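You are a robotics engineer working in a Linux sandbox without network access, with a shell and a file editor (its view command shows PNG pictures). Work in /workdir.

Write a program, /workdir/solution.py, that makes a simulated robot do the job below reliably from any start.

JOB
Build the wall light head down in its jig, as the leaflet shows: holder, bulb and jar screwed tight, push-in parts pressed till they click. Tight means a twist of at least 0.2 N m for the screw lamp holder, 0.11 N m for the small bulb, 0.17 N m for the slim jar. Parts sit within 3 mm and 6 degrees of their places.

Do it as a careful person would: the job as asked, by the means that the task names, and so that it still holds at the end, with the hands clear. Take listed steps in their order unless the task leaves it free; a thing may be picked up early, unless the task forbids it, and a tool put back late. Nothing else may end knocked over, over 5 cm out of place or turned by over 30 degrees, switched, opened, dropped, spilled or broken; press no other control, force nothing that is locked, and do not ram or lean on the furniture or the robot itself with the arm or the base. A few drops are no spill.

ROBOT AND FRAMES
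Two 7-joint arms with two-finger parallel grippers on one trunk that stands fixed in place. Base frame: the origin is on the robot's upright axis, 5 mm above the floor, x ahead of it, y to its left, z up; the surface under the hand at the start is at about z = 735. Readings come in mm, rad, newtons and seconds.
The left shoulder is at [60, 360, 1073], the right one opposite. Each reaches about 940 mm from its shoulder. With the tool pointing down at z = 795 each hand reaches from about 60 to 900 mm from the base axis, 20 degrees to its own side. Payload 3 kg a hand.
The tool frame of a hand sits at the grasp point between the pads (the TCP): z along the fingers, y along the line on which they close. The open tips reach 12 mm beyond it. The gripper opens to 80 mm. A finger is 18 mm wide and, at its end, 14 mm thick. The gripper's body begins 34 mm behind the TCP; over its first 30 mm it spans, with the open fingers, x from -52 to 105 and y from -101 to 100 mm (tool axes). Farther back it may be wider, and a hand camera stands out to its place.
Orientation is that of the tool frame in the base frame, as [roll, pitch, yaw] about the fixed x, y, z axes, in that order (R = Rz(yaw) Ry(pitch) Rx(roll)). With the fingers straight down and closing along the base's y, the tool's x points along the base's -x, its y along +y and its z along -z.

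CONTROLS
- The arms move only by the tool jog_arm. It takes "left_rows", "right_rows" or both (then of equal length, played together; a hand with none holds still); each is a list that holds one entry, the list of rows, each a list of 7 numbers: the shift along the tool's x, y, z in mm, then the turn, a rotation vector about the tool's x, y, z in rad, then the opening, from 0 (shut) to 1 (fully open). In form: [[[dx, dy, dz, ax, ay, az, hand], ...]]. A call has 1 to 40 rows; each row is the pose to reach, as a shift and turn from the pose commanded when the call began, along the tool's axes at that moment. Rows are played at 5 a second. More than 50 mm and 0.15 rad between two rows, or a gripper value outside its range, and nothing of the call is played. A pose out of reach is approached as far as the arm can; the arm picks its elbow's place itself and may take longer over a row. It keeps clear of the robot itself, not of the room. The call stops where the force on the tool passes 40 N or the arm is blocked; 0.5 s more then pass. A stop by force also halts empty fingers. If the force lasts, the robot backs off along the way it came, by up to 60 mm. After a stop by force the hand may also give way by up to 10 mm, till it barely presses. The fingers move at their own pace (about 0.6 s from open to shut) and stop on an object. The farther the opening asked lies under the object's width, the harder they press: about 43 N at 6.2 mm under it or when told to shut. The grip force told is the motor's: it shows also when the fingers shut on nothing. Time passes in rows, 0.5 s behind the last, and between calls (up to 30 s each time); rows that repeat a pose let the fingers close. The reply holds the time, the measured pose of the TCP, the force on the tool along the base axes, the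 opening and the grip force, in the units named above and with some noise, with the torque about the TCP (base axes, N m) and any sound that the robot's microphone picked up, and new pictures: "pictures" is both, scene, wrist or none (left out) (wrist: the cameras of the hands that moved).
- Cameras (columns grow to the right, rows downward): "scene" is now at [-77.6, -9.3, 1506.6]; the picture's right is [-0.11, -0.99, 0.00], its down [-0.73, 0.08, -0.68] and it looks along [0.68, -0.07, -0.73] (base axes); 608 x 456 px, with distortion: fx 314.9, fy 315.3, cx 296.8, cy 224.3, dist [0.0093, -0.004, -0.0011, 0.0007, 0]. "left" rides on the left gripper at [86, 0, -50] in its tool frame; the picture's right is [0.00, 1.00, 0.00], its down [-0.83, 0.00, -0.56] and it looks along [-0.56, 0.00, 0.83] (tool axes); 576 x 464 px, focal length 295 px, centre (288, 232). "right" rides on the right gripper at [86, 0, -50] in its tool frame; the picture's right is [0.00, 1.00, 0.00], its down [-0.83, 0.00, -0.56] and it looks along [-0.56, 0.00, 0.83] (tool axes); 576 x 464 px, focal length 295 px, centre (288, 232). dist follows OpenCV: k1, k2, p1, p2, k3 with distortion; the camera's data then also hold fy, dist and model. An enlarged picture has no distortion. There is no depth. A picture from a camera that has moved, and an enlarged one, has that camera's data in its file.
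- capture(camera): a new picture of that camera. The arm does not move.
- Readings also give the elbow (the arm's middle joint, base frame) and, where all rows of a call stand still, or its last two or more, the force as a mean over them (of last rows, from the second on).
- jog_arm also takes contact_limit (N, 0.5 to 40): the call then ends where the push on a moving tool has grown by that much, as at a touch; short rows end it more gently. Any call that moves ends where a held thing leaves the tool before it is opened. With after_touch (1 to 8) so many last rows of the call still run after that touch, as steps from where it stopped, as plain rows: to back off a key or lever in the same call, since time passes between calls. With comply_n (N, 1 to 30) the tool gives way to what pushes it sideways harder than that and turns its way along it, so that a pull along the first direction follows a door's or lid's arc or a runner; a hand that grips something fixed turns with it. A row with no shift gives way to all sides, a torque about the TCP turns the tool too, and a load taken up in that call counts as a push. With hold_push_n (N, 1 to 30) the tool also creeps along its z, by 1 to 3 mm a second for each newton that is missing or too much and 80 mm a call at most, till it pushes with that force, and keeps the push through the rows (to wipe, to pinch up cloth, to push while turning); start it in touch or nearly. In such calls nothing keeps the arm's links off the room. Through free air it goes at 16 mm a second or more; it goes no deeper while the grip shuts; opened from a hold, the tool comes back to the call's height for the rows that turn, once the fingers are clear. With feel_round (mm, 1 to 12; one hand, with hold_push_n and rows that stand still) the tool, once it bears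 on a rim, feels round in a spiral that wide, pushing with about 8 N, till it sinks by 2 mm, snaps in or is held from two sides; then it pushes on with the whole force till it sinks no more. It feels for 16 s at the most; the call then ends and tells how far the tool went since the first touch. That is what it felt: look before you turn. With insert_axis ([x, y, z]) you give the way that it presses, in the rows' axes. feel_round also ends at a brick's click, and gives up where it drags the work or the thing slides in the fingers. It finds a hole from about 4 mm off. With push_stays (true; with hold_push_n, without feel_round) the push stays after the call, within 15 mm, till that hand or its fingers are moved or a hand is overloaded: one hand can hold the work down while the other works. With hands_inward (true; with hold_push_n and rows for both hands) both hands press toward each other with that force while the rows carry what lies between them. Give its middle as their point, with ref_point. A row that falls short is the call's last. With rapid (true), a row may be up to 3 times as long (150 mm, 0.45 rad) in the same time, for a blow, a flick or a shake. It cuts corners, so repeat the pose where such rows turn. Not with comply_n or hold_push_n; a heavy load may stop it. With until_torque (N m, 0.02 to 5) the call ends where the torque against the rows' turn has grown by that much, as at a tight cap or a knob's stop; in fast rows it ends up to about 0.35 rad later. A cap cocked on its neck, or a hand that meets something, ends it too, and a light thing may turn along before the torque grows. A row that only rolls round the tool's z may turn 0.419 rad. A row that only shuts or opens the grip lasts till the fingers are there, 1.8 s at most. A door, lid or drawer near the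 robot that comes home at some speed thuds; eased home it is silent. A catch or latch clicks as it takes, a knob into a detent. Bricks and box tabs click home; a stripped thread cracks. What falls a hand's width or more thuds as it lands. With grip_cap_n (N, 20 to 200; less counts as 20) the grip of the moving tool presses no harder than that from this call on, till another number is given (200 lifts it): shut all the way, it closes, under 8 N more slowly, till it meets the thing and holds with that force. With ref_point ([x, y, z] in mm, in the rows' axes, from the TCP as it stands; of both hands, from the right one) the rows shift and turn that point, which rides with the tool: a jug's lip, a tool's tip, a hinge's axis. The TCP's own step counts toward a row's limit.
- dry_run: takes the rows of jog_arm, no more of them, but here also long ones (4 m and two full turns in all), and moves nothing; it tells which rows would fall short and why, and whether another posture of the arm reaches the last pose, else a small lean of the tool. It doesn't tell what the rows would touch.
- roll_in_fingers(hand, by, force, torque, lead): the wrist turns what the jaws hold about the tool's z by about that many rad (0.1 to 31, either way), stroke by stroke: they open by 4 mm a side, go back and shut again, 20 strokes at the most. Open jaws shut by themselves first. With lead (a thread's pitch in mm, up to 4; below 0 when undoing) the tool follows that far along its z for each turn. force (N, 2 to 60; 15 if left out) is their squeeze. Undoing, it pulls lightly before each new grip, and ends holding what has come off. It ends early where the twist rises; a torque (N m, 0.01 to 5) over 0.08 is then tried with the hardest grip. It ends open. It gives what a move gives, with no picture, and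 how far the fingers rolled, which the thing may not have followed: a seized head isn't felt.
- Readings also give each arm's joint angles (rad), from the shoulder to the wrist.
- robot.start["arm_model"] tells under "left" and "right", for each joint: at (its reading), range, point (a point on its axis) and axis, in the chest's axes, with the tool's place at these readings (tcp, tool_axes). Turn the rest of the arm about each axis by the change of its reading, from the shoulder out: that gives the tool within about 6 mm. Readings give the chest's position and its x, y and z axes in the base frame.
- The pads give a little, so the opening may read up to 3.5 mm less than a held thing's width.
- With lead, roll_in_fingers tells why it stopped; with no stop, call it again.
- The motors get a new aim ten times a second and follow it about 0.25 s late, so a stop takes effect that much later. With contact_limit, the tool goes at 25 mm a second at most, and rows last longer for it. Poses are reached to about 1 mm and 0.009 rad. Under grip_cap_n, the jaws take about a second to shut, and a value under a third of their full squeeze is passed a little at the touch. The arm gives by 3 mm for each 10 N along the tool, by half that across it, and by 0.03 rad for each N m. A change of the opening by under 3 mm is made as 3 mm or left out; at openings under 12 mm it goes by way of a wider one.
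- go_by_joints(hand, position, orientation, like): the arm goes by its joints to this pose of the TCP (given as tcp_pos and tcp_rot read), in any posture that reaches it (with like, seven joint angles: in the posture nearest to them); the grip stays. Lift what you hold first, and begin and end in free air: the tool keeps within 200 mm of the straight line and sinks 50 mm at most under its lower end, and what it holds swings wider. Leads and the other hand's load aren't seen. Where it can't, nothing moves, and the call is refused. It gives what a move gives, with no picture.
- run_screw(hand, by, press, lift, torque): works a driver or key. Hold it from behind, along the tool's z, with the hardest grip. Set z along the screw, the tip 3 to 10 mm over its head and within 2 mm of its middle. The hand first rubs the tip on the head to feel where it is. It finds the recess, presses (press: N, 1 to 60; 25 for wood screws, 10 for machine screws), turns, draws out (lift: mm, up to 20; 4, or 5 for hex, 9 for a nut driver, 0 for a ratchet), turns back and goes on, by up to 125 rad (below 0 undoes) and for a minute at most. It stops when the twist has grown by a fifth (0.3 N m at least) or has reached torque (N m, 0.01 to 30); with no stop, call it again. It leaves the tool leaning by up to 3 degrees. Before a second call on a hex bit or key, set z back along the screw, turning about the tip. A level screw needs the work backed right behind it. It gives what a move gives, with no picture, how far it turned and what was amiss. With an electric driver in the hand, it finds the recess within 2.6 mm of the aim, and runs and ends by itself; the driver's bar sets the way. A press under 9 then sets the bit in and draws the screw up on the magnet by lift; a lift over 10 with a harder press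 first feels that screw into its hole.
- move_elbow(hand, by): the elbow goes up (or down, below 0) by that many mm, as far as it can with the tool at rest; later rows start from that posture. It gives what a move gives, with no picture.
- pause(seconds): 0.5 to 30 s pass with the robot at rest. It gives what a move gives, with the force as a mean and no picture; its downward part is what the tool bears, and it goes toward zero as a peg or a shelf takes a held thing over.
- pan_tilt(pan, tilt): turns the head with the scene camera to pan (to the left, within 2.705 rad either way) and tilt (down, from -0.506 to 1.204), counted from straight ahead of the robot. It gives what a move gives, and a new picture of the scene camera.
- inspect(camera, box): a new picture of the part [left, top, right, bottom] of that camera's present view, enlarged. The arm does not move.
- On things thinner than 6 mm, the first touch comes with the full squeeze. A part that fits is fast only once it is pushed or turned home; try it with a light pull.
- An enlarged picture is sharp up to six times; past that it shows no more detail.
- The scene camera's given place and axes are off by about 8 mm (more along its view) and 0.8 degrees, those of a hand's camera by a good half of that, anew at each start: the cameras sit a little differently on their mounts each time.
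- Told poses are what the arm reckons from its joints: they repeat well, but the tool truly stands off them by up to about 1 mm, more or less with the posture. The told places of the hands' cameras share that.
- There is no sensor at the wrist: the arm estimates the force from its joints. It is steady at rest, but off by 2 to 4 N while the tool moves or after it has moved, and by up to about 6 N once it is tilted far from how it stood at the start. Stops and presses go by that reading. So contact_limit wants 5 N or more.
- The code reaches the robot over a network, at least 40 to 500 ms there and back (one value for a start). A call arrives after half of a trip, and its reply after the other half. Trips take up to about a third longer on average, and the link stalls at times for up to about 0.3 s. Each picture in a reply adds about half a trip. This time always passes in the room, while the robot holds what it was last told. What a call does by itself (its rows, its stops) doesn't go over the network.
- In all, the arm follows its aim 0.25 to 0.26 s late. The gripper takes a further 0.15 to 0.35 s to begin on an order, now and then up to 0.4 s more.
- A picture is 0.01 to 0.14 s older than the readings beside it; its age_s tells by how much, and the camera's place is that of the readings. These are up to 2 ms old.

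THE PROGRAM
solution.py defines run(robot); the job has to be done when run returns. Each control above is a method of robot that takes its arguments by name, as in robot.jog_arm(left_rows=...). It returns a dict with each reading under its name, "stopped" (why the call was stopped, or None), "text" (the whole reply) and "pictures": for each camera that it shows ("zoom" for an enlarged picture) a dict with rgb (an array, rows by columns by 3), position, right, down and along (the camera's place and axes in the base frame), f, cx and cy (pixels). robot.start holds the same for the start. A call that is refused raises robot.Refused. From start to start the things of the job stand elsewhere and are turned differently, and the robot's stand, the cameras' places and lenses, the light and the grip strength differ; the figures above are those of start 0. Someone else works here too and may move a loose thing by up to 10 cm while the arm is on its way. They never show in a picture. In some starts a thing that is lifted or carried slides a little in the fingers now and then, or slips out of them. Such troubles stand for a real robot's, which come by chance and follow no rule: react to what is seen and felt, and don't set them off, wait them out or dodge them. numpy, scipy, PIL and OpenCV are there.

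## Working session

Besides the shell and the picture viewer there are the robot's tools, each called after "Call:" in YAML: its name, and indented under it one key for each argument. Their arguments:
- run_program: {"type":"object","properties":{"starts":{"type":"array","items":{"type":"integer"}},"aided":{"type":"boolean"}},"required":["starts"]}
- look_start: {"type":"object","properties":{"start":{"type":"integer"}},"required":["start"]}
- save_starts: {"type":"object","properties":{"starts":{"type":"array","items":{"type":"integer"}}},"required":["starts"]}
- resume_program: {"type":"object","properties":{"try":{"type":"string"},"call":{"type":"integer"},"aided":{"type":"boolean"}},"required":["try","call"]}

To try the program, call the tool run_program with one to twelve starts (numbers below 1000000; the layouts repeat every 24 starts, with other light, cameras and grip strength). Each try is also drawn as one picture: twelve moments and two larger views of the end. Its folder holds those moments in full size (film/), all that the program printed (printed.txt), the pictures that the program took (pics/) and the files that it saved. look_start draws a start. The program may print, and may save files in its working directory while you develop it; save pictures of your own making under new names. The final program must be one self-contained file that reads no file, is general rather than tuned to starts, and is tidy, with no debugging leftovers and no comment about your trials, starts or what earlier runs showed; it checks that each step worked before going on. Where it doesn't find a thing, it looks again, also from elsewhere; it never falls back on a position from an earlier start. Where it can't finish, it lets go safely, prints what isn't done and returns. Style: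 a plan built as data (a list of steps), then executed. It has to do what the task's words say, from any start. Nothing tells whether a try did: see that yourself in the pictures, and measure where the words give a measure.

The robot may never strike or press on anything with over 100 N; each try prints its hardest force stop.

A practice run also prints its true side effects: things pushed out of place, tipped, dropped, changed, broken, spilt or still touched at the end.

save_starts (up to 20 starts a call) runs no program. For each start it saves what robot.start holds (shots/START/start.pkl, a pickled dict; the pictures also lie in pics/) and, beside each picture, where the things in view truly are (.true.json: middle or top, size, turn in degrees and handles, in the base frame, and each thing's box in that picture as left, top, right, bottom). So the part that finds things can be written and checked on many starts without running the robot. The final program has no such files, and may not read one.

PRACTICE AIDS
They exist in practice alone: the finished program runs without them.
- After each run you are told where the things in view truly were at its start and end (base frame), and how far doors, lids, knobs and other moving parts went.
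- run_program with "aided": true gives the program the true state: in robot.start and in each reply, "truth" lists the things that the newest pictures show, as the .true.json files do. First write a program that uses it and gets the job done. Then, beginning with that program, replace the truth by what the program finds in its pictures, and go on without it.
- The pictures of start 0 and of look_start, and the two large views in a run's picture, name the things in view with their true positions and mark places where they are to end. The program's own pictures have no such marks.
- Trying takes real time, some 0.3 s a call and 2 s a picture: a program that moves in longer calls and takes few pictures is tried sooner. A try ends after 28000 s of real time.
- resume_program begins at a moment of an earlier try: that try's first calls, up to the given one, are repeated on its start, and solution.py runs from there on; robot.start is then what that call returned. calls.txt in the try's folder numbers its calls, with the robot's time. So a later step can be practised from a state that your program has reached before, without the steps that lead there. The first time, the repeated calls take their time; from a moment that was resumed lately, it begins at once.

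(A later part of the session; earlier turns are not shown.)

```bash
cd /workdir && cat src/50_arm.py src/70_hands.py
```

```text
# ---------------------------------------------------------------- the arms

PALM = Shape(Block(WHITE, (-22, 22), (-101, 101), (-64, -34)), Block(WHITE, (-32, 32), (-103, 103), (-108, -64)),
             Block(BLACK, (-53, -22), (-16, 16), (-80, -42)), Block(BLACK, (70, 106), (-22, 22), (-82, -38)),
             Block(BLACK, (30, 95), (-20, 20), (-115, -78)),
             Lathe(WHITE, [(0, -260), (48, -260), (48, -108), (0, -108)]), step=5)
FINGER = Shape(Block(BLACK, (-9, 9), (0, 14), (-6, 12)), Block(WHITE, (-10.5, 10.5), (3, 20), (-18, -6)),
               Block(WHITE, (-10.5, 10.5), (6, 26), (-34, -18)), step=2)
BALL = Shape(Lathe(WHITE, [(0, -66), (28, -66), (66, -28), (66, 28), (28, 66), (0, 66)]), step=14)
WIDEST = 80.0
ROW_SHIFT, ROW_TURN = 45.0, 0.14


def divide(start, goal, step=ROW_SHIFT, angle=ROW_TURN):
    """Evenly spaced poses on the straight way from start to goal."""
    count = int(np.ceil(max(np.divide(gap(start, goal), (step, angle)).max(), 1)))
    return [between(start, goal, (k + 1) / count) for k in range(count)]


def paced(poses, pace):
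    """As few rows as trace the way through the poses, at a share of the greatest speed."""
    fine = [step for a, b in zip(poses, poses[1:]) for step in divide(a, b, 5, 0.02)]
    rows = [poses[0]]
    for here, ahead in zip(fine, fine[1:]):
        if (np.divide(gap(rows[-1], ahead), (pace * ROW_SHIFT, ROW_TURN)) > 1).any():
            rows.append(here)
    return rows[1:] + fine[-1:] * 2


def joined(first, second, axis):
    """Two pictures side by side, with the brighter one dimmed to match at the seam."""
    gain = np.median((np.take(first, -1, axis) + 1.0) / (np.take(second, 0, axis) + 1.0), axis=0)
    return np.concatenate([first * np.minimum(1 / gain, 1), second * np.minimum(gain, 1)], axis=axis)


def hand_at(tool, width):
    aside = shift(y=width / 2)
    return [Thing("finger", FINGER, tool @ aside), Thing("finger", FINGER, tool @ turn(PI * Z) @ aside),
            Thing("palm", PALM, tool)]


class Rig:
    """The robot with its newest readings."""

    def __init__(self, robot):
        self.robot, self.state = robot, dict(robot.start)
        self.left, self.right = self.arms = Arm(self, "left", 1), Arm(self, "right", -1)
        self.left.other, self.right.other = self.right, self.left
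        self.clicks = 0

    def call(self, control, **arguments):
        holds = [arm.hold if arm.held else None for arm in self.arms]
        try:
            reply = getattr(self.robot, control)(**arguments)
            self.state.update(reply)
        except self.robot.Refused as refusal:
            raise Trouble(f"{control} was refused: {refusal}") from refusal
        finally:
            for arm, hold in zip(self.arms, holds):
                if f"{arm.name}_rows" in arguments or arguments.get("hand") == arm.name:
                    arm.take_note(hold)
        self.clicks += "click" in reply["text"]
        for arm in self.arms:
            if arm.held and (f"({arm.name} hand): the held thing left" in reply["text"] or arm.width < arm.held_width - 8):
                raise Dropped(f"the {arm.held.name} slipped out of the {arm.name} hand")
        return reply


class Arm:
    """One arm with its gripper and its camera."""

    def __init__(self, rig, name, side):
        self.rig, self.name, self.side = rig, name, side
        chest = pose(rig.state["chest position"], Rotation.from_matrix(np.array(rig.state["chest axes"]).T).as_matrix())
        self.chain = Chain(rig.state["arm_model"][name], chest)
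        self.opening, self.other, self.mount = WIDEST, None, Offset()
        self.aim, self.held, self.held_width = self.pose, None, 0.0
        self.first = View(rig.state["pictures"][name], self.mount, Offset(), [])
        self.told = inv(self.pose) @ self.first.told

    def read(self, key):
        return np.array(self.rig.state[f"{self.name}_{key}"], float)

    @property
    def pose(self):
        return pose(self.read("tcp_pos"), Rotation.from_euler("xyz", self.read("tcp_rot")).as_matrix())

    @property
    def joints(self):
        return self.read("joint angles")

    @property
    def width(self):
        return float(self.read("grip_width"))

    @property
    def eye(self):
        return (self.pose @ self.told)[:3, 3]

    @property
    def hold(self):
        """The tool's pose in the frame of the thing that it holds."""
        return inv(self.held.place) @ self.pose

    def forearm(self, tool, joints):
        """Balls that cover the arm from the elbow to the hand."""
        (own,), (points,), (axes,) = self.chain.forward(joints)
        middles = [*np.linspace(points[3], points[5], 6)[:-1], points[5] + 45 * axes[5], points[5] - 45 * axes[5],
                   apply(own, -245 * Z)]
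        return [Thing("arm", BALL, pose(middle + (tool - own)[:3, 3])) for middle in middles]

    def body(self, tool=None, joints=None):
        """The forearm, the hand and what it holds: as they stand, or with the tool at the given pose."""
        tool, joints = self.pose if tool is None else tool, self.joints if joints is None else joints
        carried = [self.held.at(tool @ inv(self.hold))] if self.held else []
        return hand_at(tool, max(self.width, self.opening)) + carried + self.forearm(tool, joints)

    def aimed(self, eye, bearing, tilt):
        """The tool pose that puts the camera at eye, facing the bearing; tilt makes it look more steeply down."""
        axes = turn(bearing * Z) @ turn(tilt * Y) @ DOWN
        return pose(eye - axes[:3, :3] @ self.told[:3, 3], axes)

    def play(self, poses, **options):
        """Moves through the poses; returns the last reply."""
        for first in range(0, len(poses), 40):
            batch = poses[first:first + 40]
            steps = [inv(self.aim) @ goal for goal in batch]
            rows = [[*step[:3, 3].tolist(), *rotvec(step).tolist(), float(self.opening / WIDEST)] for step in steps]
            self.aim = batch[-1]
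            reply = self.rig.call("jog_arm", **{f"{self.name}_rows": [rows]}, **options)
            if reply["stopped"]:
                break
        return reply

    def take_note(self, hold):
        """After a call: reckons what pose is commanded, which the joints' friction hides, and where the load is."""
        close = np.less(gap(self.aim, self.pose), (1.6, 0.015)).all()
        self.aim = between(self.pose, self.aim, 0.65 * close)
        if self.held:
            self.held.place = self.pose @ inv(hold)

    def follow(self, poses, **options):
        reply = self.play(poses, **options)
        if reply["stopped"] or (np.array(gap(self.pose, poses[-1])) > (15, 0.1)).any():
            raise Trouble(f"the {self.name} hand fell short: {reply['stopped']}")

    def line(self, goal, step=20):
        self.follow(divide(self.aim, goal, step))

    def creep(self, goal, way):
        """Comes up to goal along a direction, in ever shorter legs till the tool is well on that line."""
        for back in (2.5, 1.2, 0.5, 0):
            self.line(pose(-back * way) @ goal, 10)
            if norm(np.cross((goal - self.pose)[:3, 3], way)) < 0.4:
                break

    def push(self, force, way):
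        """Presses along a direction for two seconds."""
        self.play([self.aim] * 10, hold_push_n=force, insert_axis=(way @ self.aim[:3, :3]).tolist())

    def probe(self, goal, force=7, step=4):
        """Moves towards goal till something is touched; returns how far it still is."""
        self.play(divide(self.aim, goal, step), contact_limit=force)
        return gap(self.pose, goal)[0]

    def grip(self, opening):
        self.opening = min(opening, WIDEST)
        self.play([self.aim] * 3)

    def sweep(self, goal):
        """Poses and postures on a straight line to goal, turning the way round that the joints allow."""
        joints, cost = self.chain.solve(goal)
        if np.isinf(cost[0]):
            raise Trouble(f"the {self.name} hand cannot reach there")
        count = max(gap(self.pose, goal)[0] / 25, np.abs(joints - self.joints).max() / 0.2)
        shares = np.linspace(0, 1, int(count) + 2)[:, None]
        postures = self.joints + shares * (joints - self.joints)
        poses = self.chain.forward(postures)[0]
        poses[:, :3, 3] = self.pose[:3, 3] + shares * (goal - self.pose)[:3, 3]
        poses[0], poses[-1] = self.pose, goal
        return poses, postures

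    def view(self, picture, slack):
        return View(picture, self.mount, slack, [part for arm in self.rig.arms for part in hand_at(arm.pose, arm.width)])

    def enlarge(self, box):
        return self.rig.call("inspect", camera=self.name, box=[int(edge) for edge in box])["pictures"]["zoom"]

    def overview(self):
        """All that the camera sees, put together from four enlarged quarters."""
        half = self.first.size // 2
        tiles = [[self.enlarge([*half * (i, j), *half * (i + 1, j + 1)]) for i in (0, 1)] for j in (0, 1)]
        upper, lower = (joined(left["rgb"], right["rgb"], 1) for left, right in tiles)
        return self.view({**tiles[0][0], "rgb": joined(upper, lower, 0)}, Offset())

    def close_ups(self, *balls):
        """Enlarged pictures of those balls, each a middle and a radius, that lie in the camera's field."""
        views, slack, size = [], Offset(), self.first.size
        for point, radius in balls:
            local = apply(inv(self.pose @ self.told @ self.mount.place), point)
            half = size * np.clip(self.first.f * radius * norm(local) / max(local[2], 1) ** 2 / size[1], 1 / 11.5, 0.5)
            if local[2] > 20 and self.first.inside(self.first.pixels(local), -half[1] / 2):
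                middle = np.clip(self.first.pixels(local), half, size - half)
                views.append(self.view(self.enlarge([*middle - half, *middle + half]), slack))
        return views


# ---------------------------------------------------------------- getting about and looking

MARGIN = 18.0

# Where the left camera stands from the jig for an overview, its bearing and its tilt; the right one mirrors them.
OUTLOOKS = [((-210, 130, 380), 0, 0.35), ((-270, 0, 250), 0, -0.45), ((-25, -150, 300), 1.4, 0), ((-20, 0, 330), 0, 0.5),
            ((60, 36, 300), -2.6, 0.2), ((-25, 150, 300), -1.4, 0), ((-30, 400, 330), -1.4, 0),
            ((-30, 300, 380), 0, 0.15), ((-210, 330, 380), 0, 0.4)]


def outward(bearing, elevation):
    return (turn(bearing * Z) @ turn(-elevation * Y))[:3, 0]


class Hands:
    """Takes the hands from place to place clear of everything, and looks with their cameras."""

    def __init__(self, rig, bench):
        self.rig, self.bench = rig, bench

    def obstacles(self):
        return self.bench.besides(*(arm.held for arm in self.rig.arms))

    def route(self, arm, goal):
        """A way to goal over all that stands between, or None if the other arm is in the way."""
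        poses, postures = arm.sweep(goal)
        obstacles, other = self.obstacles(), arm.other.body()
        for tool, joints in zip(poses, postures):
            while room_between(arm.body(tool, joints), obstacles, MARGIN) < MARGIN:
                tool[2, 3] += 15
        heights = cv2.dilate(poses[:, 2, 3].copy(), np.ones(3)).ravel()
        poses[:, 2, 3] = np.minimum(np.maximum.accumulate(heights), np.maximum.accumulate(heights[::-1])[::-1])
        rooms = [room_between(arm.body(tool, joints), other, MARGIN) for tool, joints in zip(poses, postures)]
        return [arm.pose, *poses, goal] if min(rooms) >= max(min(rooms[0], rooms[-1]) - 6, min(rooms[0], 4)) else None

    def travel(self, arm, goal):
        route = self.route(arm, goal)
        if route is None:
            self.park(arm if arm.other.held else arm.other)
            route = self.route(arm, goal)
        self.drive(arm, route)

    def drive(self, arm, route):
        if route is None:
            raise Trouble("the arms are in each other's way")
        arm.follow(paced(route, 0.6 if arm.held else 1.0))

    def parking(self, arm):
        aside = max([400, *(arm.side * jig.place[1, 3] + 520 for jig in self.bench.named("jig"))])
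        return arm.aimed(np.array([430, arm.side * aside, self.bench.height + 380]), 0, 0.2)

    def park(self, arm):
        if gap(arm.pose, self.parking(arm))[0] > 10:
            self.drive(arm, self.route(arm, self.parking(arm)))

    def overview(self, arm, eye, bearing, tilt):
        """The clues in an overview from about there; none if the arm cannot get there."""
        inward = unit((arm.chain.points[0] - eye) * (1, 1, 0))
        goals = [arm.aimed(eye + way * inward, bearing, tilt) for way in (0, 50, -50, 100, -100)]
        costs = arm.chain.solve(goals)[1] + 0.7 * np.arange(len(goals))
        if np.isinf(costs.min()):
            return []
        try:
            self.travel(arm, goals[costs.argmin()])
        except Trouble:
            return []
        return [Clues(arm.overview())]

    def find_jig(self):
        for arm in self.rig.arms:
            self.park(arm)
        for x, arm in itertools.product((420, 520), self.rig.arms):
            clues = self.overview(arm, np.array([x, arm.side * 120, self.bench.height + 390]), 0, 0.3)
            if clues and self.bench.find("jig", clues, (620, 0), (230, 280), least=0.35):
                return
        raise Trouble("the jig was not found")

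    def survey(self):
        """Takes overviews of the whole table with both cameras."""
        self.bench.clues = []
        for arm in self.rig.arms:
            self.park(arm.other)
            for eye, bearing, tilt in OUTLOOKS:
                eye = self.bench.jig.place[:3, 3] + np.multiply(eye, (1, arm.side, 1))
                self.bench.clues += self.overview(arm, eye, arm.side * bearing, tilt)

    def vantages(self, arm, points, eyes):
        """Tool poses and postures that show the points from another side than the eyes do, the best first."""
        target, hiding = points.mean(axis=0), self.bench.things + arm.other.body()[:3]
        spots = []
        for bearing, elevation, far in itertools.product(spread(0, 2 * PI, PI / 7), (0.25, 0.55, 0.95), (210, 310)):
            out = outward(bearing, elevation)
            across = min([norm(np.cross(out, unit(eye - target))) for eye in eyes], default=1)
            spots.append((in_sight(target + far * out, points, hiding).mean() * min(across, 0.9) * (1 - far / 2000)
                          * (1 - 0.4 * abs(elevation - 0.55)), bearing, elevation, far))
        spots = sorted(spots, reverse=True)[:50]
        goals, costs = [], []
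        for (worth, bearing, elevation, far), roll, dip in itertools.product(spots, (0, 0.9, -0.9, 1.8, -1.8, PI), (0, 0.4)):
            facing = turn(bearing * Z) @ turn(-(elevation + PI / 2) * Y) @ turn((roll - PI / 2) * Z) @ turn(dip * X)
            goals.append(pose(target + far * outward(bearing, elevation), facing) @ inv(arm.told))
            costs.append(5 * (1 - worth / max(spots[0][0], 0.01)))
        postures, effort = arm.chain.solve(goals)
        costs = costs + effort + 0.25 * np.abs(postures - arm.joints).max(axis=1)
        return [(goals[k], postures[k]) for k in costs.argsort() if np.isfinite(costs[k])]

    def watch(self, arm, points, eyes=(), keep_out=()):
        """Takes an empty hand to where its camera shows the points well; tells whether there is such a place."""
        obstacles = self.obstacles() + arm.other.body() + list(keep_out)
        free = (goal for goal, joints in self.vantages(arm, points[sample(len(points), 40)], eyes)
                if room_between(arm.body(goal, joints), obstacles, 1.5 * MARGIN) >= 1.5 * MARGIN)
        for goal in itertools.islice(free, 12):
            try:
                self.drive(arm, self.route(arm, goal))
                return True
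            except Trouble:
                continue
        return False

    def close_ups(self, arm, thing, count, views=()):
        """Adds close-ups of a thing from so many more sides to the views."""
        views = list(views)
        for _ in range(count):
            if self.watch(arm, apply(thing.place, thing.shape.points), [view.camera[:3, 3] for view in views]):
                views += arm.close_ups((thing.middle, thing.shape.radius + 12))
        return views

    def nearer(self, point):
        return min(self.rig.arms, key=lambda arm: norm(point - arm.chain.points[0]))
```

```bash
cd /workdir && cat src/80_grasp.py
```

```text
# ---------------------------------------------------------------- choosing grasps

Grasp = namedtuple("Grasp", "tool width cost")  # tool is the pose of the TCP in the part's frame
ALL_ROUND = np.arange(24) * PI / 12
CLOSING_Y, CLOSING_X = (0, PI), (PI / 2, -PI / 2)
TILTS = np.array([0, 8, -8, 16, -16, 24, -24, 32]) * DEG


def from_top(width, tip, spins=ALL_ROUND, tilts=TILTS, at=(0, 0), cost=0.0):
    """Grasps along a part's axis, with the fingertips at the height tip."""
    return [Grasp(shift(*at, tip + 6 * np.cos(tilt) + 9 * abs(np.sin(tilt))) @ turn(spin * Z) @ turn(tilt * Y) @ DOWN
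                  @ shift(z=-6), width, cost + 3 * abs(tilt)) for spin in spins for tilt in tilts]


def from_side(width, height, depth, spins=ALL_ROUND, cost=0.0, rolls=(0, PI)):
    """Grasps across a part's axis, which lies depth beyond the TCP; unrolled, the camera is at the part's lower end."""
    return [Grasp(shift(z=height) @ turn(spin * Z) @ turn(-PI / 2 * Y) @ DOWN @ turn(roll * Z) @ turn(tilt * Y)
                  @ shift(z=-depth), width, cost + 2 * abs(tilt))
            for spin, roll, tilt in itertools.product(spins, rolls, (0, 0.25, -0.25, 0.55))]


def by_ends(length, depth, spins=ALL_ROUND):
    return from_side(length, length / 2, depth, spins, 0.5, CLOSING_X)


GRASPS = {
    "hood": from_top(9.8, 124),
    "disc": from_top(26, 8),
    "spacer": from_top(20, 35) + from_side(20, 10, 5) + from_side(20, 34, 5),
    "lid": from_top(51.8, 2.5) + from_top(51.8, 8, cost=1),
    "holder": (from_top(27, 19) + from_side(27, 6, 4) + from_side(27, 2, 8, cost=0.5) + from_side(27, 18, 6)
               + from_side(27, 33, 8) + by_ends(37, 6)),
    "sleeve": from_top(36, 13.5) + from_side(36, 0, 5),
    "pipe": from_top(2, 97, CLOSING_X, at=(43.9, 0)),
    "connector": (from_top(20, 22, CLOSING_Y) + from_top(20, 26.5, CLOSING_Y, cost=0.3)
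                  + [grasp for height, cost in ((6, 0), (0, 0.5), (16, 0), (28, 0.5)) for higher in (0, 1)
                     for grasp in from_side(20, height, 7 + 3.5 * higher, CLOSING_Y, cost + higher)
                     + from_side(14, height, 5 + 5.5 * higher, CLOSING_X, cost + higher)]
                  + by_ends(34, 7, CLOSING_X + CLOSING_Y)),
    "cover": from_top(70, 18, CLOSING_Y) + from_top(18.8, 29.5, at=(0, -14), cost=1),
    "grommet": (from_top(18, 11) + from_side(11.6, -2.5, 6) + from_side(11.6, -2.5, 9, cost=0.5)
                + from_side(18, 14, 7) + from_side(18, 22, 9, cost=0.5) + by_ends(26, 8)),
    "plate": from_top(3, 82, CLOSING_X, at=(10.5, 10)),
    "pin": (from_top(14, 20) + from_side(6, 3, 7) + from_side(6, 3, 9.5, cost=0.5) + from_side(6, -1.5, 8, cost=1)
            + from_side(14, 21, 8) + from_side(14, 30, 9, cost=0.5) + by_ends(28, 8)),
    "bulb": (from_top(31.2, 34) + from_side(13.4, 10, 4) + from_side(13.4, 7, 8, cost=0.5)
             + from_side(31.2, 42, 5)),
    "jar": from_top(52, 73) + from_side(52, 48, 4) + from_side(52, 32, 6, cost=0.5) + from_side(52, 80, 6, cost=0.5),
    "collar": from_top(60, 12.5),
}
# Where the shut fingers press on a part.
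PRESSES = {
    "connector": from_top(0, 34, CLOSING_Y + CLOSING_X),
    "cover": from_top(0, 28.1, at=(0, 12)),
    "grommet": from_top(0, 26),
    "plate": from_top(0, 100, at=(10.5, 0)),
    "pin": from_top(0, 28),
    "collar": [grasp for spin in ALL_ROUND for grasp in
               from_top(0, 10.3, (spin, spin + PI), at=43 * np.array([np.cos(spin), np.sin(spin)]))],
}
# The least turn about its axis after which a part looks the same.
SYMMETRY = {"hood": PI / 2, "connector": PI}
SKEWS = [turn_about(6 * Z, (lean, 0, yaw)) for lean, yaw in
         ((0, 0.22), (0, -0.22), (0, 0.45), (0, -0.45), (0.22, 0), (-0.22, 0))]
READY = 40.0  # how far short of a grasp the hand stops for a last look
TOPPLING = ("hood", "plate", "grommet", "pin", "bulb")

Way = namedtuple("Way", "cost arm tool detail")
NO_WAY = Way(np.inf, None, None, None)


def cheapest(ways):
    return min(ways, key=lambda way: way.cost, default=NO_WAY)


def spins_of(part):
    return ALL_ROUND if part.shape.round else np.arange(0, 6.2, SYMMETRY.get(part.name, 2 * PI))


def effort(arm, tools, way):
    """What it costs an arm to reach each tool pose and the pose beside it that way gives."""
    postures, cost = arm.chain.solve(tools)
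    return postures, np.maximum(cost, arm.chain.track([way(tool) for tool in tools], postures, 10)[1])


class Planner:
    """Finds the ways to bring one part to its home: directly, or from hand to hand."""

    def __init__(self, hands, part, home, step):
        self.hands, self.rig, self.bench = hands, hands.rig, hands.bench
        self.part, self.home, self.step = part, home, step
        self.known = {}

    def remembered(self, method, arm, grasp):
        likeness = grasp.tool[2] if self.part.shape.round else grasp.tool.ravel()
        key = (method, arm, grasp.width, *np.round(likeness, 2))
            self.known[key] = method(arm, grasp).cost

    def delivery(self, arm, grasp):
        """The tool's pose with the part at home, and how far above that the hand has to let go."""
        if grasp.tool[2, 2] > -0.7:
            return NO_WAY
        tools = [self.home @ turn(spin * Z) @ grasp.tool for spin in spins_of(self.part)]
        costs = effort(arm, tools, lambda tool: shift(z=self.step.via[0][2] + 20) @ tool)[1]
        costs += 4 * (self.step.torque > 0 and grasp.tool[2, 2] > -0.995)
        best = NO_WAY
        for k in costs.argsort():
            early = 0.0
            while early <= self.step.fall and costs[k] + 0.2 * early < best.cost:
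                room = room_between(hand_at(shift(z=early) @ tools[k], grasp.width + 4 * (grasp.width > 0)), self.bench.stack, 4)
                if room > 0.9:
                    best = cheapest([best, Way(costs[k] + 0.2 * early + 0.2 * (4 - room), arm, tools[k], early)])
                    break
                early += max(0.5, 1 - room)
        return best

    def partners(self, giver, grasp):
        """The grasps with which the other hand can take the part over and deliver it, the best first."""
        giving = hand_at(grasp.tool, grasp.width + 8)
        ways = [Way(other.cost + self.remembered(self.delivery, giver.other, other) + 1.5
                    - abs(other.tool[:3, 1] @ grasp.tool[:3, 1]), giver.other, None, other) for other in GRASPS[self.part.name]]
        for way in sorted(ways, key=lambda way: way.cost):
            if np.isfinite(way.cost):
                taking = hand_at(way.detail.tool, way.detail.width + 12)
                if room_between(giving, taking, 2) > 1.5 and room_between(giving[2:], taking[2:], 5) >= 5:
                    yield way

    def partner(self, giver, grasp):
        return next(self.partners(giver, grasp), NO_WAY)

    def hand_over(self, giver, grasp):
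        """Where the giving hand holds the part out, and the grasp of the taking one."""
        jig, obstacles = self.bench.jig.place[:3, 3], self.bench.besides(self.part)
        best = NO_WAY
        for partner in itertools.islice(self.partners(giver, grasp), 3):
            link = inv(grasp.tool) @ partner.detail.tool
            apex = turn(swing(unit(Z + link[:3, 2]), -Z))
            apex = turn((giver.side * PI / 2 - np.arctan2(-apex[1, 2], -apex[0, 2])) * Z) @ apex
            tools = np.array([pose((x, y, jig[2] + z), turn(yaw * Z) @ turn(lean * Y) @ apex)
                              for x, y, z, yaw, lean in itertools.product(
                                  jig[0] + np.array([-120, -50, 20]), (-240, -120, 0, 120, 240), (110, 180, 260, 340),
                                  (-0.5, 0, 0.5), (0, 0.5, -0.5))])
            giving, costs = giver.chain.solve(tools)
            taking, more = effort(giver.other, tools @ link, lambda tool: tool @ shift(z=-60))
            nearness = np.maximum(1 - np.linalg.norm(tools[:, :2, 3] - jig[:2], axis=1) / 170, 0)
            costs = partner.cost + (costs + more) / 2 + (tools[:, 2, 3] - jig[2]) / 200 + 6 * nearness
            for k in costs.argsort():
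                if costs[k] < best.cost:
                    bodies = [hand_at(tool, 50) + arm.forearm(tool, joints) for arm, tool, joints in
                              ((giver, tools[k], giving[k]), (giver.other, tools[k] @ link, taking[k]))]
                    if min(room_between(bodies[0] + bodies[1], obstacles, 25), room_between(bodies[0][3:], bodies[1][3:], 25)) >= 25:
                        best = Way(costs[k], giver, tools[k], partner.detail)
        return best

    def onward(self, arm, grasp):
        """What it costs to go on from a grasp: to deliver, to hand over, or to put the part down and take it anew."""
        if "best" not in self.known:
            self.known["best"] = min(self.remembered(self.delivery, *pair)
                                     for pair in itertools.product(self.rig.arms, GRASPS[self.part.name]))
        direct = self.remembered(self.delivery, arm, grasp)
        if np.isfinite(direct):
            return direct
        return min(3 + self.remembered(self.partner, arm, grasp), self.known["best"] + 9 + self.part.shape.radius / 10)

    def put_down(self, arm, grasp):
        """The tool's pose for laying the part on a free spot of a board, from which it can be taken better."""
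        shape, obstacles = self.part.shape, self.bench.besides(self.part)
        spots = [apply(board.place, (x, y, 0)) for board in self.bench.boards for x, y in itertools.product(
            *(spread(low + 45, high - 45, 30) for low, high in board.shape.boxes[0, :2]))]
        ring = np.array([outward(bearing, 0) for bearing in ALL_ROUND])
        area = np.vstack([ring * r + 6 * Z for r in spread(0, max(shape.radius, 45), 6)])
        spots = [spot for spot in spots if min(thing.distance(area + spot, 3) for thing in obstacles) >= 3]
        spots.sort(key=lambda spot: max(norm(spot - each.chain.points[0]) for each in self.rig.arms)
                   - 2 * min(thing.distance(spot[None] + 70 * Z, 70) for thing in obstacles))
        rests = [min((resting(shape, attitude @ turn(spin * Z)) for spin in spins_of(self.part)),
                     key=lambda rest: rest[2] @ grasp.tool[:, 2]) for attitude in ATTITUDES[self.part.name]
                 if attitude is not UPRIGHT or self.part.name not in TOPPLING]
        ways = []
        for spot, rest, yaw in itertools.product(spots[:12:3], rests, ALL_ROUND[::4]):
            place = pose(spot) @ turn(yaw * Z) @ rest
            tool = place @ grasp.tool
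            if tool[2, 2] < -0.8 and room_between(hand_at(shift(z=4) @ tool, grasp.width + 10), obstacles, 3) > 2:
                ways.append(Way(arm.chain.solve(tool)[1][0] + self.pick(place).cost, arm, tool, None))
        return cheapest(ways)

    def finishing(self, grasps):
        """The easiest of the grasps on the part where it stands in the stack."""
        tools, obstacles = [self.part.place @ grasp.tool for grasp in grasps], self.bench.besides(self.part)
        ways = [Way(cost + grasp.cost, arm, tool, grasp) for arm in self.rig.arms
                for grasp, tool, cost in zip(grasps, tools, effort(arm, tools, lambda tool: shift(z=50) @ tool)[1])]
        best = NO_WAY
        for way in sorted(ways, key=lambda way: way.cost):
            if way.cost < best.cost:
                lowest = shift(z=min(self.home[2, 3] - self.part.place[2, 3], 0)) @ way.tool
                room = room_between(hand_at(lowest, way.detail.width + 4 * (way.detail.width > 0)), obstacles, 4)
                best = cheapest([best, way._replace(cost=way.cost + 0.3 * (4 - room) ** 2)])
        return best

    def room_for(self, tool, opening, obstacles, needed):
        """The least room on the hand's way down to a grasp; the fingertips may come nearer to the ground."""
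        room = 4.0
        for back, up in ((4, 0), (0, 0), (15, 0), (READY, 0), (READY, 30), (READY, 70), (READY, 120), (READY, 170)):
            if room > needed:
                hand = hand_at(shift(z=up) @ tool @ shift(z=-back), opening)
                room = min(room, room_between(hand, obstacles, 4) + 2 * (back == 0))
        return room

    def pick(self, place, skews=(UPRIGHT,)):
        """The best way to take the part from a place; a hand that comes askew turns the part as it closes."""
        obstacles = self.bench.besides(self.part)
        options = [(grasp, skew) for grasp in GRASPS[self.part.name] for skew in skews
                   if (place @ grasp.tool @ skew)[2, 2] < -0.75]
        tools = [place @ grasp.tool @ skew for grasp, skew in options]
        ways = []
        for arm in self.rig.arms if options else ():
            crowding = max(0, 400 - abs(place[1, 3] - self.hands.parking(arm.other)[1, 3])) ** 3 / 2e6
            for (grasp, skew), tool, cost in zip(options, tools, effort(arm, tools, lambda at: at @ shift(z=-READY))[1]):
                if np.isfinite(cost):
                    cost += crowding + grasp.cost + 4 * (1 + tool[2, 2]) + 12 * (3 - np.trace(skew[:3, :3]))
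                    ways.append(Way(cost + self.onward(arm, grasp), arm, tool, (grasp, skew)))
        best = NO_WAY
        for way in sorted(ways, key=lambda way: way.cost):
            grasp, skew = way.detail
            for spare in (2.5, 4.5, 7) if way.cost < best.cost else ():
                opening = min((grasp.width + 18 * norm(skew[1, ::2])) / skew[1, 1] + 2 * spare, WIDEST)
                needed = max(4 - np.sqrt((best.cost - way.cost) / 0.5), -1)
                room = self.room_for(way.tool, opening, obstacles, needed)
                if room <= needed:
                    break
                cost = way.cost + 0.5 * (4 - room) ** 2 + 0.2 * (7 - spare)
                best = cheapest([best, Way(cost, way.arm, way.tool, (grasp, opening, skew, room))])
        return best

    def best_pick(self):
        way = self.pick(self.part.place)
        if way.cost > self.known.get("best", 0) + 9:
            way = cheapest([way, self.pick(self.part.place, SKEWS)])
        return way
```

```bash
cd /workdir && cat src/90_build.py dev/hook.py mk.sh lg tx
```

```text
# ---------------------------------------------------------------- building

OTHER_POSTURE = leeway(0.7, 0.002)
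IN_HAND = leeway(4, 0.12)
SEEN = 0.4


def ball_round(thing):
    return thing.middle, thing.shape.radius + 12


def twins(part):
    """The poses in which a part looks much as it does in its present one."""
    turns = [PI * X] if abs(part.place[2, 2]) < 0.5 else []
    if not part.shape.round:
        turns += [share * SYMMETRY.get(part.name, 2 * PI) * Z for share in (0.25, 0.5, 0.75)]
    return [part.place @ turn_about(part.shape.middle, vector) for vector in turns]


class Builder:
    """Carries out the steps of the plan."""

    def __init__(self, robot):
        self.rig, self.bench = Rig(robot), Bench()
        self.hands = Hands(self.rig, self.bench)
        self.fast = []

    def home(self, step):
        """Where the part of a step is to end: on its host, and turned as the jig is unless the host sets that."""
        host, = self.bench.named(step.host)
        home = host.place @ shift(*step.at)
        return home @ turn(heading(inv(home) @ self.bench.jig.place) * Z) if step.host == "hood" else home

    def aim(self, step, part):
        """The pose at home that is nearest to how the part is turned now."""
        home = self.home(step)
        spin = heading(inv(home) @ part.place)
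        return home @ turn((spin if part.shape.round else spin - wrap(spin, SYMMETRY.get(part.name, 2 * PI))) * Z)

    def planner(self, step, part):
        return Planner(self.hands, part, self.home(step), step)

    def measure(self, part, views, guesses=(), play=LOOSE, stack=()):
        """Fits a part, and the stack if given, to close-ups; returns the share of its outline found.

        The result holds for the hand that took the last view, in the posture that it had then.
        """
        others, scores = self.bench.besides(part)[1:], []
        for place in [part.place, *guesses]:
            guess = part.at(place)
            share, = fit(views, [guess], {guess: play}, others, (5, 3.5, 2.5, 1.7, 1.2))
            scores.append((share * (1 if scores else 1.03), guess.place))
        part.place = max(scores, key=lambda entry: entry[0])[1]
        free = {view.slack: SLACK if view.slack is views[-1].slack else OTHER_POSTURE for view in views}
        free[part] = play
        for first, thing in enumerate(stack):
            if thing.name == "jig":
                free[tuple(stack)] = leeway(1.5, 0.01, 0.7, 0.001)
            elif thing.name in ("hood", "pipe"):
                free[tuple(stack[first:])] = leeway(0.6, 0.01, 0.1, 0.003)
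        return fit(views, [part, *stack], free, others, (2.5, 1.7, 1.2, 0.8, 0.6))[0]

    def study(self, part):
        """Looks at a loose part closely from three sides; tells whether it is there."""
        arm = self.hands.nearer(part.middle)
        self.hands.park(arm.other)
        arm.opening = WIDEST
        for board in self.bench.named("left board") if part.name == "hood" else ():
            part.place = part.place @ turn(heading(inv(part.place) @ board.place) * Z)
        share = self.measure(part, self.hands.close_ups(arm, part, 3), twins(part))
        if part.shape.round:
            part.place = part.place @ turn(np.arctan2(part.place[2, 1], part.place[2, 0]) * Z)
        return share > SEEN

    def loose(self, name):
        return [thing for thing in self.bench.named(name) if thing not in self.bench.stack]

    def look_round(self, part):
        """Looks for a part round the place where it was last."""
        self.bench.things.remove(part)
        arm, clues = self.hands.nearer(part.middle), []
        arm.opening = WIDEST
        for bearing in (0, 1.2, -1.2):
            eye = np.array([*part.middle[:2], self.bench.height + 330]) - 120 * outward(bearing, 0)
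            clues += self.hands.overview(arm, eye, bearing, 0.2)
        if clues:
            self.bench.find(part.name, clues, part.middle, (160, 160), least=0.3)

    def locate(self, step):
        """A loose part for a step, freshly measured."""
        for _ in range(4):
            if not self.loose(step.part):
                self.bench.things = [thing for thing in self.bench.things
                                     if thing in self.bench.stack or thing.name in FIXTURES]
                self.hands.survey()
                self.bench.take_stock(ATTITUDES)
            parts = self.loose(step.part)
            if len(parts) > 1:
                parts.sort(key=lambda part: self.planner(step, part).best_pick().cost)
            if parts and self.study(parts[0]):
                return parts[0]
            if parts:
                self.look_round(parts[0])
        raise Trouble(f"the {step.part} was not found")

    def take(self, arm, part, grasp, opening, skew=UPRIGHT, views=()):
        """Closes a hand on a part, after a last look at it."""
        arm.opening = min(max(opening + 10, 45), WIDEST)
        ready = part.place @ grasp.tool @ skew @ shift(z=-READY)
        self.hands.travel(arm, ready)
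        play = leeway(2, 0.05) if views else leeway(1.5, 0.03, 0.4, 0.01)
        if self.measure(part, [*views, *arm.close_ups(ball_round(part))], play=play) < 0.8 * SEEN:
            raise Trouble(f"the {part.name} is no longer where it was")
        arm.opening, goal = opening, part.place @ grasp.tool @ skew
        arm.creep(goal @ shift(z=-24), goal[:3, 2])
        if arm.probe(goal) < 4:
            if self.rig.state["stopped"]:
                arm.line(arm.aim @ shift(z=-2))
            arm.grip(0)
            if -5 < arm.width - grasp.width < 2.5:
                part.place = goal @ inv(grasp.tool)
                arm.held, arm.held_width = part, grasp.width
                return
            arm.grip(opening)
        arm.line(ready, 12)
        raise Trouble(f"the fingers did not close on the {part.name} as they should")

    def pick_up(self, step, part):
        way = self.planner(step, part).best_pick()
        if np.isinf(way.cost):
            raise Trouble(f"there is no way to take the {part.name}")
        arm = way.arm
        self.take(arm, part, *way.detail[:3])
        arm.line(shift(z=READY) @ arm.aim if part.place[2, 2] > 0.98 else arm.aim @ shift(z=-READY), 9)

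    def let_go(self, arm, spare, back):
        arm.held = None
        arm.grip(max(arm.held_width + spare, arm.width))
        arm.line(arm.aim @ shift(z=-back), 12)

    def pass_on(self, way):
        """Gives a part to the other hand, which takes it as the step needs."""
        giver, taker, part = way.arm, way.arm.other, way.arm.held
        self.hands.travel(giver, way.tool)
        taker.opening = WIDEST
        views = self.hands.close_ups(taker, part, 1, giver.close_ups(ball_round(part)))
        if self.measure(part, views, play=IN_HAND) < 0.8 * SEEN:
            raise Trouble(f"the {part.name} does not show in the hand")
        self.take(taker, part, way.detail, way.detail.width + 12, views=views)
        self.let_go(giver, 8, 60)

    def lay_down(self, way):
        self.hands.travel(way.arm, shift(z=25) @ way.tool)
        way.arm.probe(shift(z=-1) @ way.tool, force=6)
        self.let_go(way.arm, 10, 50)

    def balls(self, part):
        foot = max(part.shape.high[:2] - part.shape.low[:2]) / 2
        return (apply(part.place, part.shape.middle * (1, 1, 0.3)), foot + 18), (part.middle, part.shape.radius + 50)

    def line_up(self, step, arm, offset, views=()):
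        """Brings the held part to an offset from its home, as both cameras show it."""
        part = arm.held
        for _ in range(4):
            guesses = twins(part) if views else []
            views = [*views, *arm.other.close_ups(*self.balls(part)), *arm.close_ups(*self.balls(part))]
            if self.measure(part, views, guesses, IN_HAND, self.bench.stack) < 0.8 * SEEN:
                raise Trouble(f"the {part.name} does not show in the hand")
            goal, views = self.aim(step, part) @ shift(*offset), []
            if (np.array(gap(part.place, goal)) < (2.5, 0.04)).all():
                return
            arm.line(goal @ arm.hold, 8)

    def insert(self, step, way):
        """Lines the held part up over its home, lowers it, and fastens it if the grasp allows that."""
        arm, part, early = way.arm, way.arm.held, way.detail
        self.hands.travel(arm, way.tool @ inv(arm.hold) @ shift(*step.via[0]) @ shift(z=10) @ arm.hold)
        foot = part.shape.points[part.shape.points[:, 2] < 12]
        points, eyes, views = apply(part.place, np.vstack([foot, foot - 14 * Z])), [arm.eye], []
        arm.other.opening = WIDEST
        if part.name in SYMMETRY and self.hands.watch(arm.other, points, eyes):
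            eyes, views = [arm.eye, arm.other.eye], arm.other.close_ups(*self.balls(part))
        self.hands.watch(arm.other, points, eyes, arm.body(way.tool) + arm.body(shift(z=60) @ arm.pose))
        self.line_up(step, arm, step.via[0], views)
        above = arm.aim
        for offset in step.via[1:]:
            arm.probe(self.aim(step, part) @ shift(*offset) @ arm.hold)
            self.line_up(step, arm, offset)
        goal = self.aim(step, part) @ arm.hold
        arm.creep(shift(z=step.entry + 0.5) @ goal, -Z)
        note("crept", self.offset(step, part))
        arm.probe(shift(z=early or -2) @ goal)
        note("probed", self.offset(step, part))
        if self.offset(step, part)[2, 3] > max(step.bite, early + 2.5):
            arm.line(above, 8)
            raise Trouble(f"the {part.name} caught on its way in")
        if step.torque and goal[2, 2] < -0.995:
            arm.held = None
            self.bench.stack.append(part)
            self.screw(step, arm, part)
        else:
            if not early and not step.torque:
                self.press(step, arm, part)
            self.bench.stack.append(part)
        self.let_go(arm, 4, 50)

    def offset(self, step, part):
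        return inv(self.aim(step, part)) @ part.place

    def press(self, step, arm, part):
        clicks = self.rig.clicks
        arm.push(30 if step.bite else 12, -Z)
        note("pushed", self.offset(step, part))
        arm.line(shift(z=1) @ arm.pose, 3)
        note("eased", arm.read("ft_force"))
        if self.rig.clicks > clicks:
            self.fast.append(part)

    def screw(self, step, arm, part):
        """Turns a part till it is tight, with a twist well over the least one."""
        self.hands.park(arm.other)
        for _ in range(6):
            reply = self.rig.call("roll_in_fingers", hand=arm.name, by=30, force=20, torque=1.35 * step.torque, lead=step.lead)
            arm.opening = arm.width
            if not reply["text"].split("\n")[-1].startswith("strokes"):
                self.fast.append(part)
                return

    def drive_home(self, step, part):
        """Screws or presses home a part that stands loose in the stack."""
        grasps = PRESSES.get(part.name) or [grasp for grasp in GRASPS[part.name]
                                            if grasp.tool[2, 2] < (-0.999 if step.torque else -0.8)]
        way = self.planner(step, part).finishing(grasps)
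        if np.isinf(way.cost):
            raise Trouble(f"no hand can get at the {part.name}")
        arm, grasp = way.arm, way.detail
        if grasp.width:
            self.take(arm, part, grasp, grasp.width + 8)
            arm.held = None
        else:
            arm.opening = arm.held_width = 0
            self.hands.travel(arm, shift(z=12) @ way.tool)
            arm.probe(shift(z=-step.entry) @ way.tool)
        (self.screw if step.torque else self.press)(step, arm, part)
        self.let_go(arm, 4 * (grasp.width > 0), 50)

    def is_home(self, step, part):
        """Looks from two sides whether a part in the stack sits where it should."""
        part.place, views = self.aim(step, part), []
        for arm in sorted(self.rig.arms, key=lambda arm: norm(arm.eye - part.middle)):
            arm.opening = WIDEST
            self.hands.watch(arm, apply(part.place, part.shape.points), [view.camera[:3, 3] for view in views])
            views += arm.close_ups(*self.balls(part))
        guesses = [part.place @ shift(z=z) for z in np.arange(6, step.entry + 6, 8)]
        share = self.measure(part, views, guesses, leeway(2, 0.05, 4, 0.03), self.bench.stack[:-1])
        note("verify", share, self.offset(step, part))
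        if share < 0.8 * SEEN:
            self.bench.stack.remove(part)
            raise Trouble(f"the {part.name} does not show in its place")
        return np.less(gap(pose(), self.offset(step, part)), (2, 0.07)).all()

    def advance(self, step, count):
        """Does the next thing that a step needs, after which the stack holds count things; tells when all is done."""
        arm = next((arm for arm in self.rig.arms if arm.held), None)
        if arm:
            planner, grasp = self.planner(step, arm.held), Grasp(arm.hold, arm.held_width, 0)
            for plan, act in ((planner.delivery, lambda way: self.insert(step, way)),
                              (planner.hand_over, self.pass_on), (planner.put_down, self.lay_down)):
                way = plan(arm, grasp)
                if np.isfinite(way.cost):
                    act(way)
                    return False
            raise Trouble(f"the {step.part} cannot go in as it is held")
        if len(self.bench.stack) < count:
            self.pick_up(step, self.locate(step))
            return False
        part = self.bench.stack[-1]
        if self.is_home(step, part) and (part in self.fast or not step.torque):
            return True
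        self.drive_home(step, part)
        return False

    def carry_out(self, step):
        count, troubles = len(self.bench.stack) + 1, []
        for _ in range(14):
            try:
                if self.advance(step, count):
                    return
            except Trouble as trouble:
                troubles.append(trouble)
                if len(troubles) > 3:
                    break
                for arm in self.rig.arms:
                    if arm.held and isinstance(trouble, Dropped):
                        part, arm.held = arm.held, None
                        self.look_round(part)
        raise Trouble(troubles[-1] if troubles else f"the {step.part} does not go home")

    def look_about(self):
        self.hands.find_jig()
        self.hands.survey()
        self.bench.map_out()


def run(robot):
    builder = Builder(robot)
    builder.look_about()
    for step in PLAN:
        builder.carry_out(step)


# ================================================================ DEV HOOK
import pickle as _pk, time as _tm, re as _re, traceback as _tb, os as _os
np.set_printoptions(precision=2, suppress=True, linewidth=200)
_D = dict(depth=0, calls=0, t=0, n=0, f=None, step=-1, truth=[], builder=None)
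def _s(a):
    if isinstance(a, np.ndarray) and a.shape == (4, 4): return '<' + ' '.join(f'{v:.1f}' for v in a[:3, 3]) + '|' + ' '.join(f'{v:.1f}' for v in [*(swing(Z * np.sign(a[2, 2] + 1e-9), a[:3, 2])[:2] / DEG), heading(a) / DEG]) + '>'
    if isinstance(a, np.ndarray): return str(a.round(1)) if a.size < 8 else '.'
    if isinstance(a, (Arm, Thing)): return a.name
    if isinstance(a, Step): return a.part
    if isinstance(a, Grasp): return f'G(w{a.width} t{np.arctan2(a.tool[2, 0], -a.tool[2, 2]) / DEG:.0f} z{a.tool[2, 3]:.0f})'
    if isinstance(a, (float, np.floating)): return f'{a:.2f}'
    if isinstance(a, (tuple, list)): return '(' + ' '.join(map(_s, a)) + ')' if len(a) < 6 else f'[{len(a)}]'
    if isinstance(a, (View, Clues)): return 'v'
    return str(a)[:300]
def note(*a):
    if _D['f'] is None: _D['f'] = open('log.txt', 'a')
    print(f"{_D['calls']:4d} " + ' ' * _D['depth'] + ' '.join(map(_s, a)), file=_D['f'], flush=True)
def _trace(cls, *names, quiet=False):
    for name in names:
        def make(f, name):
            def g(self, *a, **k):
                if not quiet: note(name, *a)
                _D['depth'] += 1
                try: r = f(self, *a, **k)
                except Trouble as t:
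                    if not getattr(t, 'told', 0): note('TROUBLE', name, t); t.told = 1
                    raise
                finally: _D['depth'] -= 1
                if quiet: note(name, *(a if quiet == 2 else ()), '->', r)
                return r
            return g
        if hasattr(cls, name): setattr(cls, name, make(getattr(cls, name), name))
_trace(Builder, *[n for n, f in vars(Builder).items() if callable(f) and n not in 'home aim planner measure loose balls __init__ offset height'.split()])
_ln = Arm.line
def _l(self, goal, step=20):
    _ln(self, goal, step)
    if step == 10: note('  res', (self.pose - goal)[:3, 3], rotvec(self.pose @ inv(goal)) * 1000)
Arm.line = _l
_trace(Planner, 'pick', 'hand_over', 'finishing', 'put_down', quiet=True); _trace(Hands, 'watch', quiet=True); _trace(Arm, 'probe', quiet=True)
_lk = likeliest
def likeliest(clues, shape, *a):
    r = _lk(clues, shape, *a); note('find', [n for n in SHAPES if SHAPES[n] is shape][0], *r); return r
_call = Rig.call
_STD = None
def _c(self, control, **k):
    _D['calls'] += 1
    try: r = _call(self, control, **k)
    except Dropped: note('# DROP', control, self.state['stopped'], self.left.width, self.right.width); raise
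    _D['t'] = r.get('t', _D['t'])
    extra = {a: b for a, b in r.items() if a not in self.robot.start and 'allow a turn' not in a and 'stopped in' not in a and a not in ('stopped', 'text', 'truth', 'pictures')}
    if 'truth' in r: _D['truth'] = r['truth']
    hand = k.get('hand') or ('left' if 'left_rows' in k else 'right')
    opts = {a: b for a, b in k.items() if 'rows' not in a and a != 'insert_axis'}
    if control != 'inspect' and (opts or r['stopped'] or any('mean' not in a for a in extra)):
        note('#', control, hand, str(opts), 'STOP ' + str(r['stopped'])[11:70] if r['stopped'] else '', str({a: b for a, b in extra.items() if 'mean' not in a} or ''), 'F', np.array(r[hand + '_ft_force']), 'w', r[hand + '_grip_width'])
    if control != 'inspect':
        with open('texts.txt', 'a') as f: print(_D['calls'], control, opts, r['text'].replace('\n', ' ; '), file=f)
    return r
Rig.call = _c
_grip = Arm.grip
def _g(self, o, *a, **k):
    _grip(self, o, *a, **k); note('grip', self.name, o, '->', self.width, float(self.read('finger_force')))
Arm.grip = _g
def _overlay(v, things, others):
    im = np.ascontiguousarray((255 * (v.rgb[..., ::-1] / 255) ** 0.7).astype('uint8'))
    for k, t in enumerate(things):
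        p, n, _ = v.contour(t, [o for o in [*things, *others] if o is not t], 200)
        for q in v.project(apply(t.place, p)): cv2.circle(im, (int(q[0] * 16), int(q[1] * 16)), 12, (0, 255, 0) if k == 0 else (255, 0, 255), -1, cv2.LINE_AA, 4)
    up = v.camera[2, :2]
    return np.ascontiguousarray(im[::-1, ::-1] if up[1] > 0 else im)
_LONG = {'hood': 'cone hood', 'disc': 'centring disc', 'spacer': 'spacer tube', 'lid': 'drilled lid', 'holder': 'screw lamp holder', 'sleeve': 'sealing sleeve', 'pipe': 'bracket pipe', 'connector': 'lever connector', 'cover': 'bracket cover', 'plate': 'wall plate', 'bulb': 'small bulb', 'jar': 'slim jar', 'collar': 'trim collar', 'jig': 'lamp jig'}
_measure = Builder.measure
def _m(self, part, views, *a, **k):
    before = part.place; _D['n'] += 1; _os.makedirs('m', exist_ok=True)
    if SAVE: _pk.dump(dict(part=self.bench.things.index(part), things=[(t.name, t.place) for t in self.bench.things], stack=[self.bench.things.index(t) for t in self.bench.stack],
        views=[dict(png=cv2.imencode('.jpg', v.rgb, [1, 96, cv2.IMWRITE_JPEG_SAMPLING_FACTOR, cv2.IMWRITE_JPEG_SAMPLING_FACTOR_444])[1], told=v.told, f=v.f, centre=v.centre, mount=v.mount.place, slack=id(v.slack), hands=[(h.name, h.place) for h in v.hands]) for v in views]), open(f"m/{_D['n']:03d}.pkl", 'wb'))
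    r = _measure(self, part, views, *a, **k)
    tr = [t for t in _D['truth'] if t['name'] == _LONG.get(part.name)]
    tr = min(tr, key=lambda t: norm(t['centre'] - part.middle)) if tr else None
    note(f"m{_D['n']:03d}", part.name, len(views), 'share', r, 'moved', part.middle - apply(before, part.shape.middle), f'{norm(swing(before[:3, 2], part.place[:3, 2])) / DEG:.1f}deg',
         *(['truth err', part.middle - tr['centre'], f"tilt {np.arccos(part.place[2, 2]) / DEG:.1f}/{tr['tilt']}"] if tr else []))
    if views: cv2.imwrite(f"m/{_D['n']:03d}.jpg", np.hstack([_overlay(v, [part] + [t for t in self.bench.stack if t is not part], self.bench.things) for v in views]))
    return r
Builder.measure = _m
def _save(b, tag):
    _pk.dump(dict(calls=_D['calls'], things=[(t.name, t.place) for t in b.bench.things], stack=[b.bench.things.index(t) for t in b.bench.stack], height=b.bench.height,
                  mounts=[a.mount.place for a in b.rig.arms], openings=[a.opening for a in b.rig.arms], start=_D['start']), open(f'state{tag}.pkl', 'wb'))
_carry = Builder.carry_out
def _co(self, step):
    i = [k for k, s in enumerate(PLAN) if s is step][0]
    if i < _D.get('first', 0) or i > LAST: return
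    _save(self, i); note(f'===== step {i} {step.part} t={_D["t"]:.0f} cpu={_tm.process_time():.0f}'); _D['step'] = i
    _carry(self, step); _save(self, i + 1)
Builder.carry_out = _co
_look = Builder.look_about
def _la(self):
    _D['builder'] = self
    if not RESUME:
        _look(self); _pk.dump([(t.name, t.place) for t in self.bench.things], open('found.pkl', 'wb')); note('mounts', *[a.mount.place for a in self.rig.arms]); return
    d = _D['resume']; self.rig.state.update(_D['now'])
    self.bench.things = [Thing(n, LEAFLET_STAND if n == 'leaflet' else SHAPES[n], p) for n, p in d['things']]
    self.bench.stack = [self.bench.things[k] for k in d['stack']]; self.bench.height = d['height']
    for a, m, o in zip(self.rig.arms, d['mounts'], d['openings']): a.mount.place, a.opening = m, o
Builder.look_about = _la
class _Proxy:
    def __init__(s, r, start): s._r, s.start = r, start
    def __getattr__(s, n): return getattr(s._r, n)
_run = run
def run(robot):
    _D['start'] = robot.start
    if RESUME:
        d = _D['resume'] = _pk.load(open(f'/workdir/runs/{RESUME[0]}/state{RESUME[1]}.pkl', 'rb'))
        _D.update(first=RESUME[1], now=robot.start, start=d['start'], calls=d['calls']); robot = _Proxy(robot, d['start'])
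    try: _run(robot)
    except Exception as e: note('CRASH'); print(_tb.format_exc(), file=_D['f'], flush=True); print('CRASH', repr(e)[:100])
    print('step', _D['step'], 't', round(_D['t']), 'cpu', round(_tm.process_time()))
#!/bin/bash
# mk.sh [LAST] [try step]  -> dev solution.py ; mk.sh final -> clean
cd /workdir
cat src/*.py > solution.py
[ "$1" = final ] && exit
echo "SAVE = True; LAST = ${1:-99}; RESUME = $([ -n "$2" ] && echo "('$2', $3)" || echo None)" >> solution.py
cat dev/hook.py >> solution.py
[ -n "$2" ] && python3 -c "import pickle;print('call',pickle.load(open('runs/$2/state$3.pkl','rb'))['calls'])"
python3 -c "import solution" && python3 -m pyflakes solution.py 2>/dev/null
true
#!/bin/bash
# lg run [from-step-regex] : compact log
awk -v s="===== step ${2:-0} " 'index($0,s){p=1} p' /workdir/runs/$1/log.txt | grep -vE "${3:- find | res |probe ->|contact_limit.: 7. +F|watch -> True|^ *[0-9]+ +(locate|study|carry_out|pick_up|take|line_up|let_go|is_home|advance) }" | sed -E 's/^ +//; s/  +/ /g' | cut -c1-${4:-200}
#!/bin/bash
# tx run call... : the telling part of replies
r=$1; shift; for n in "$@"; do grep -E "^$n " /workdir/runs/$r/texts.txt | sed -E 's/ ; left_tcp_pos.*head pan, tilt: \[[^]]*\]//' | cut -c1-900; done
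```

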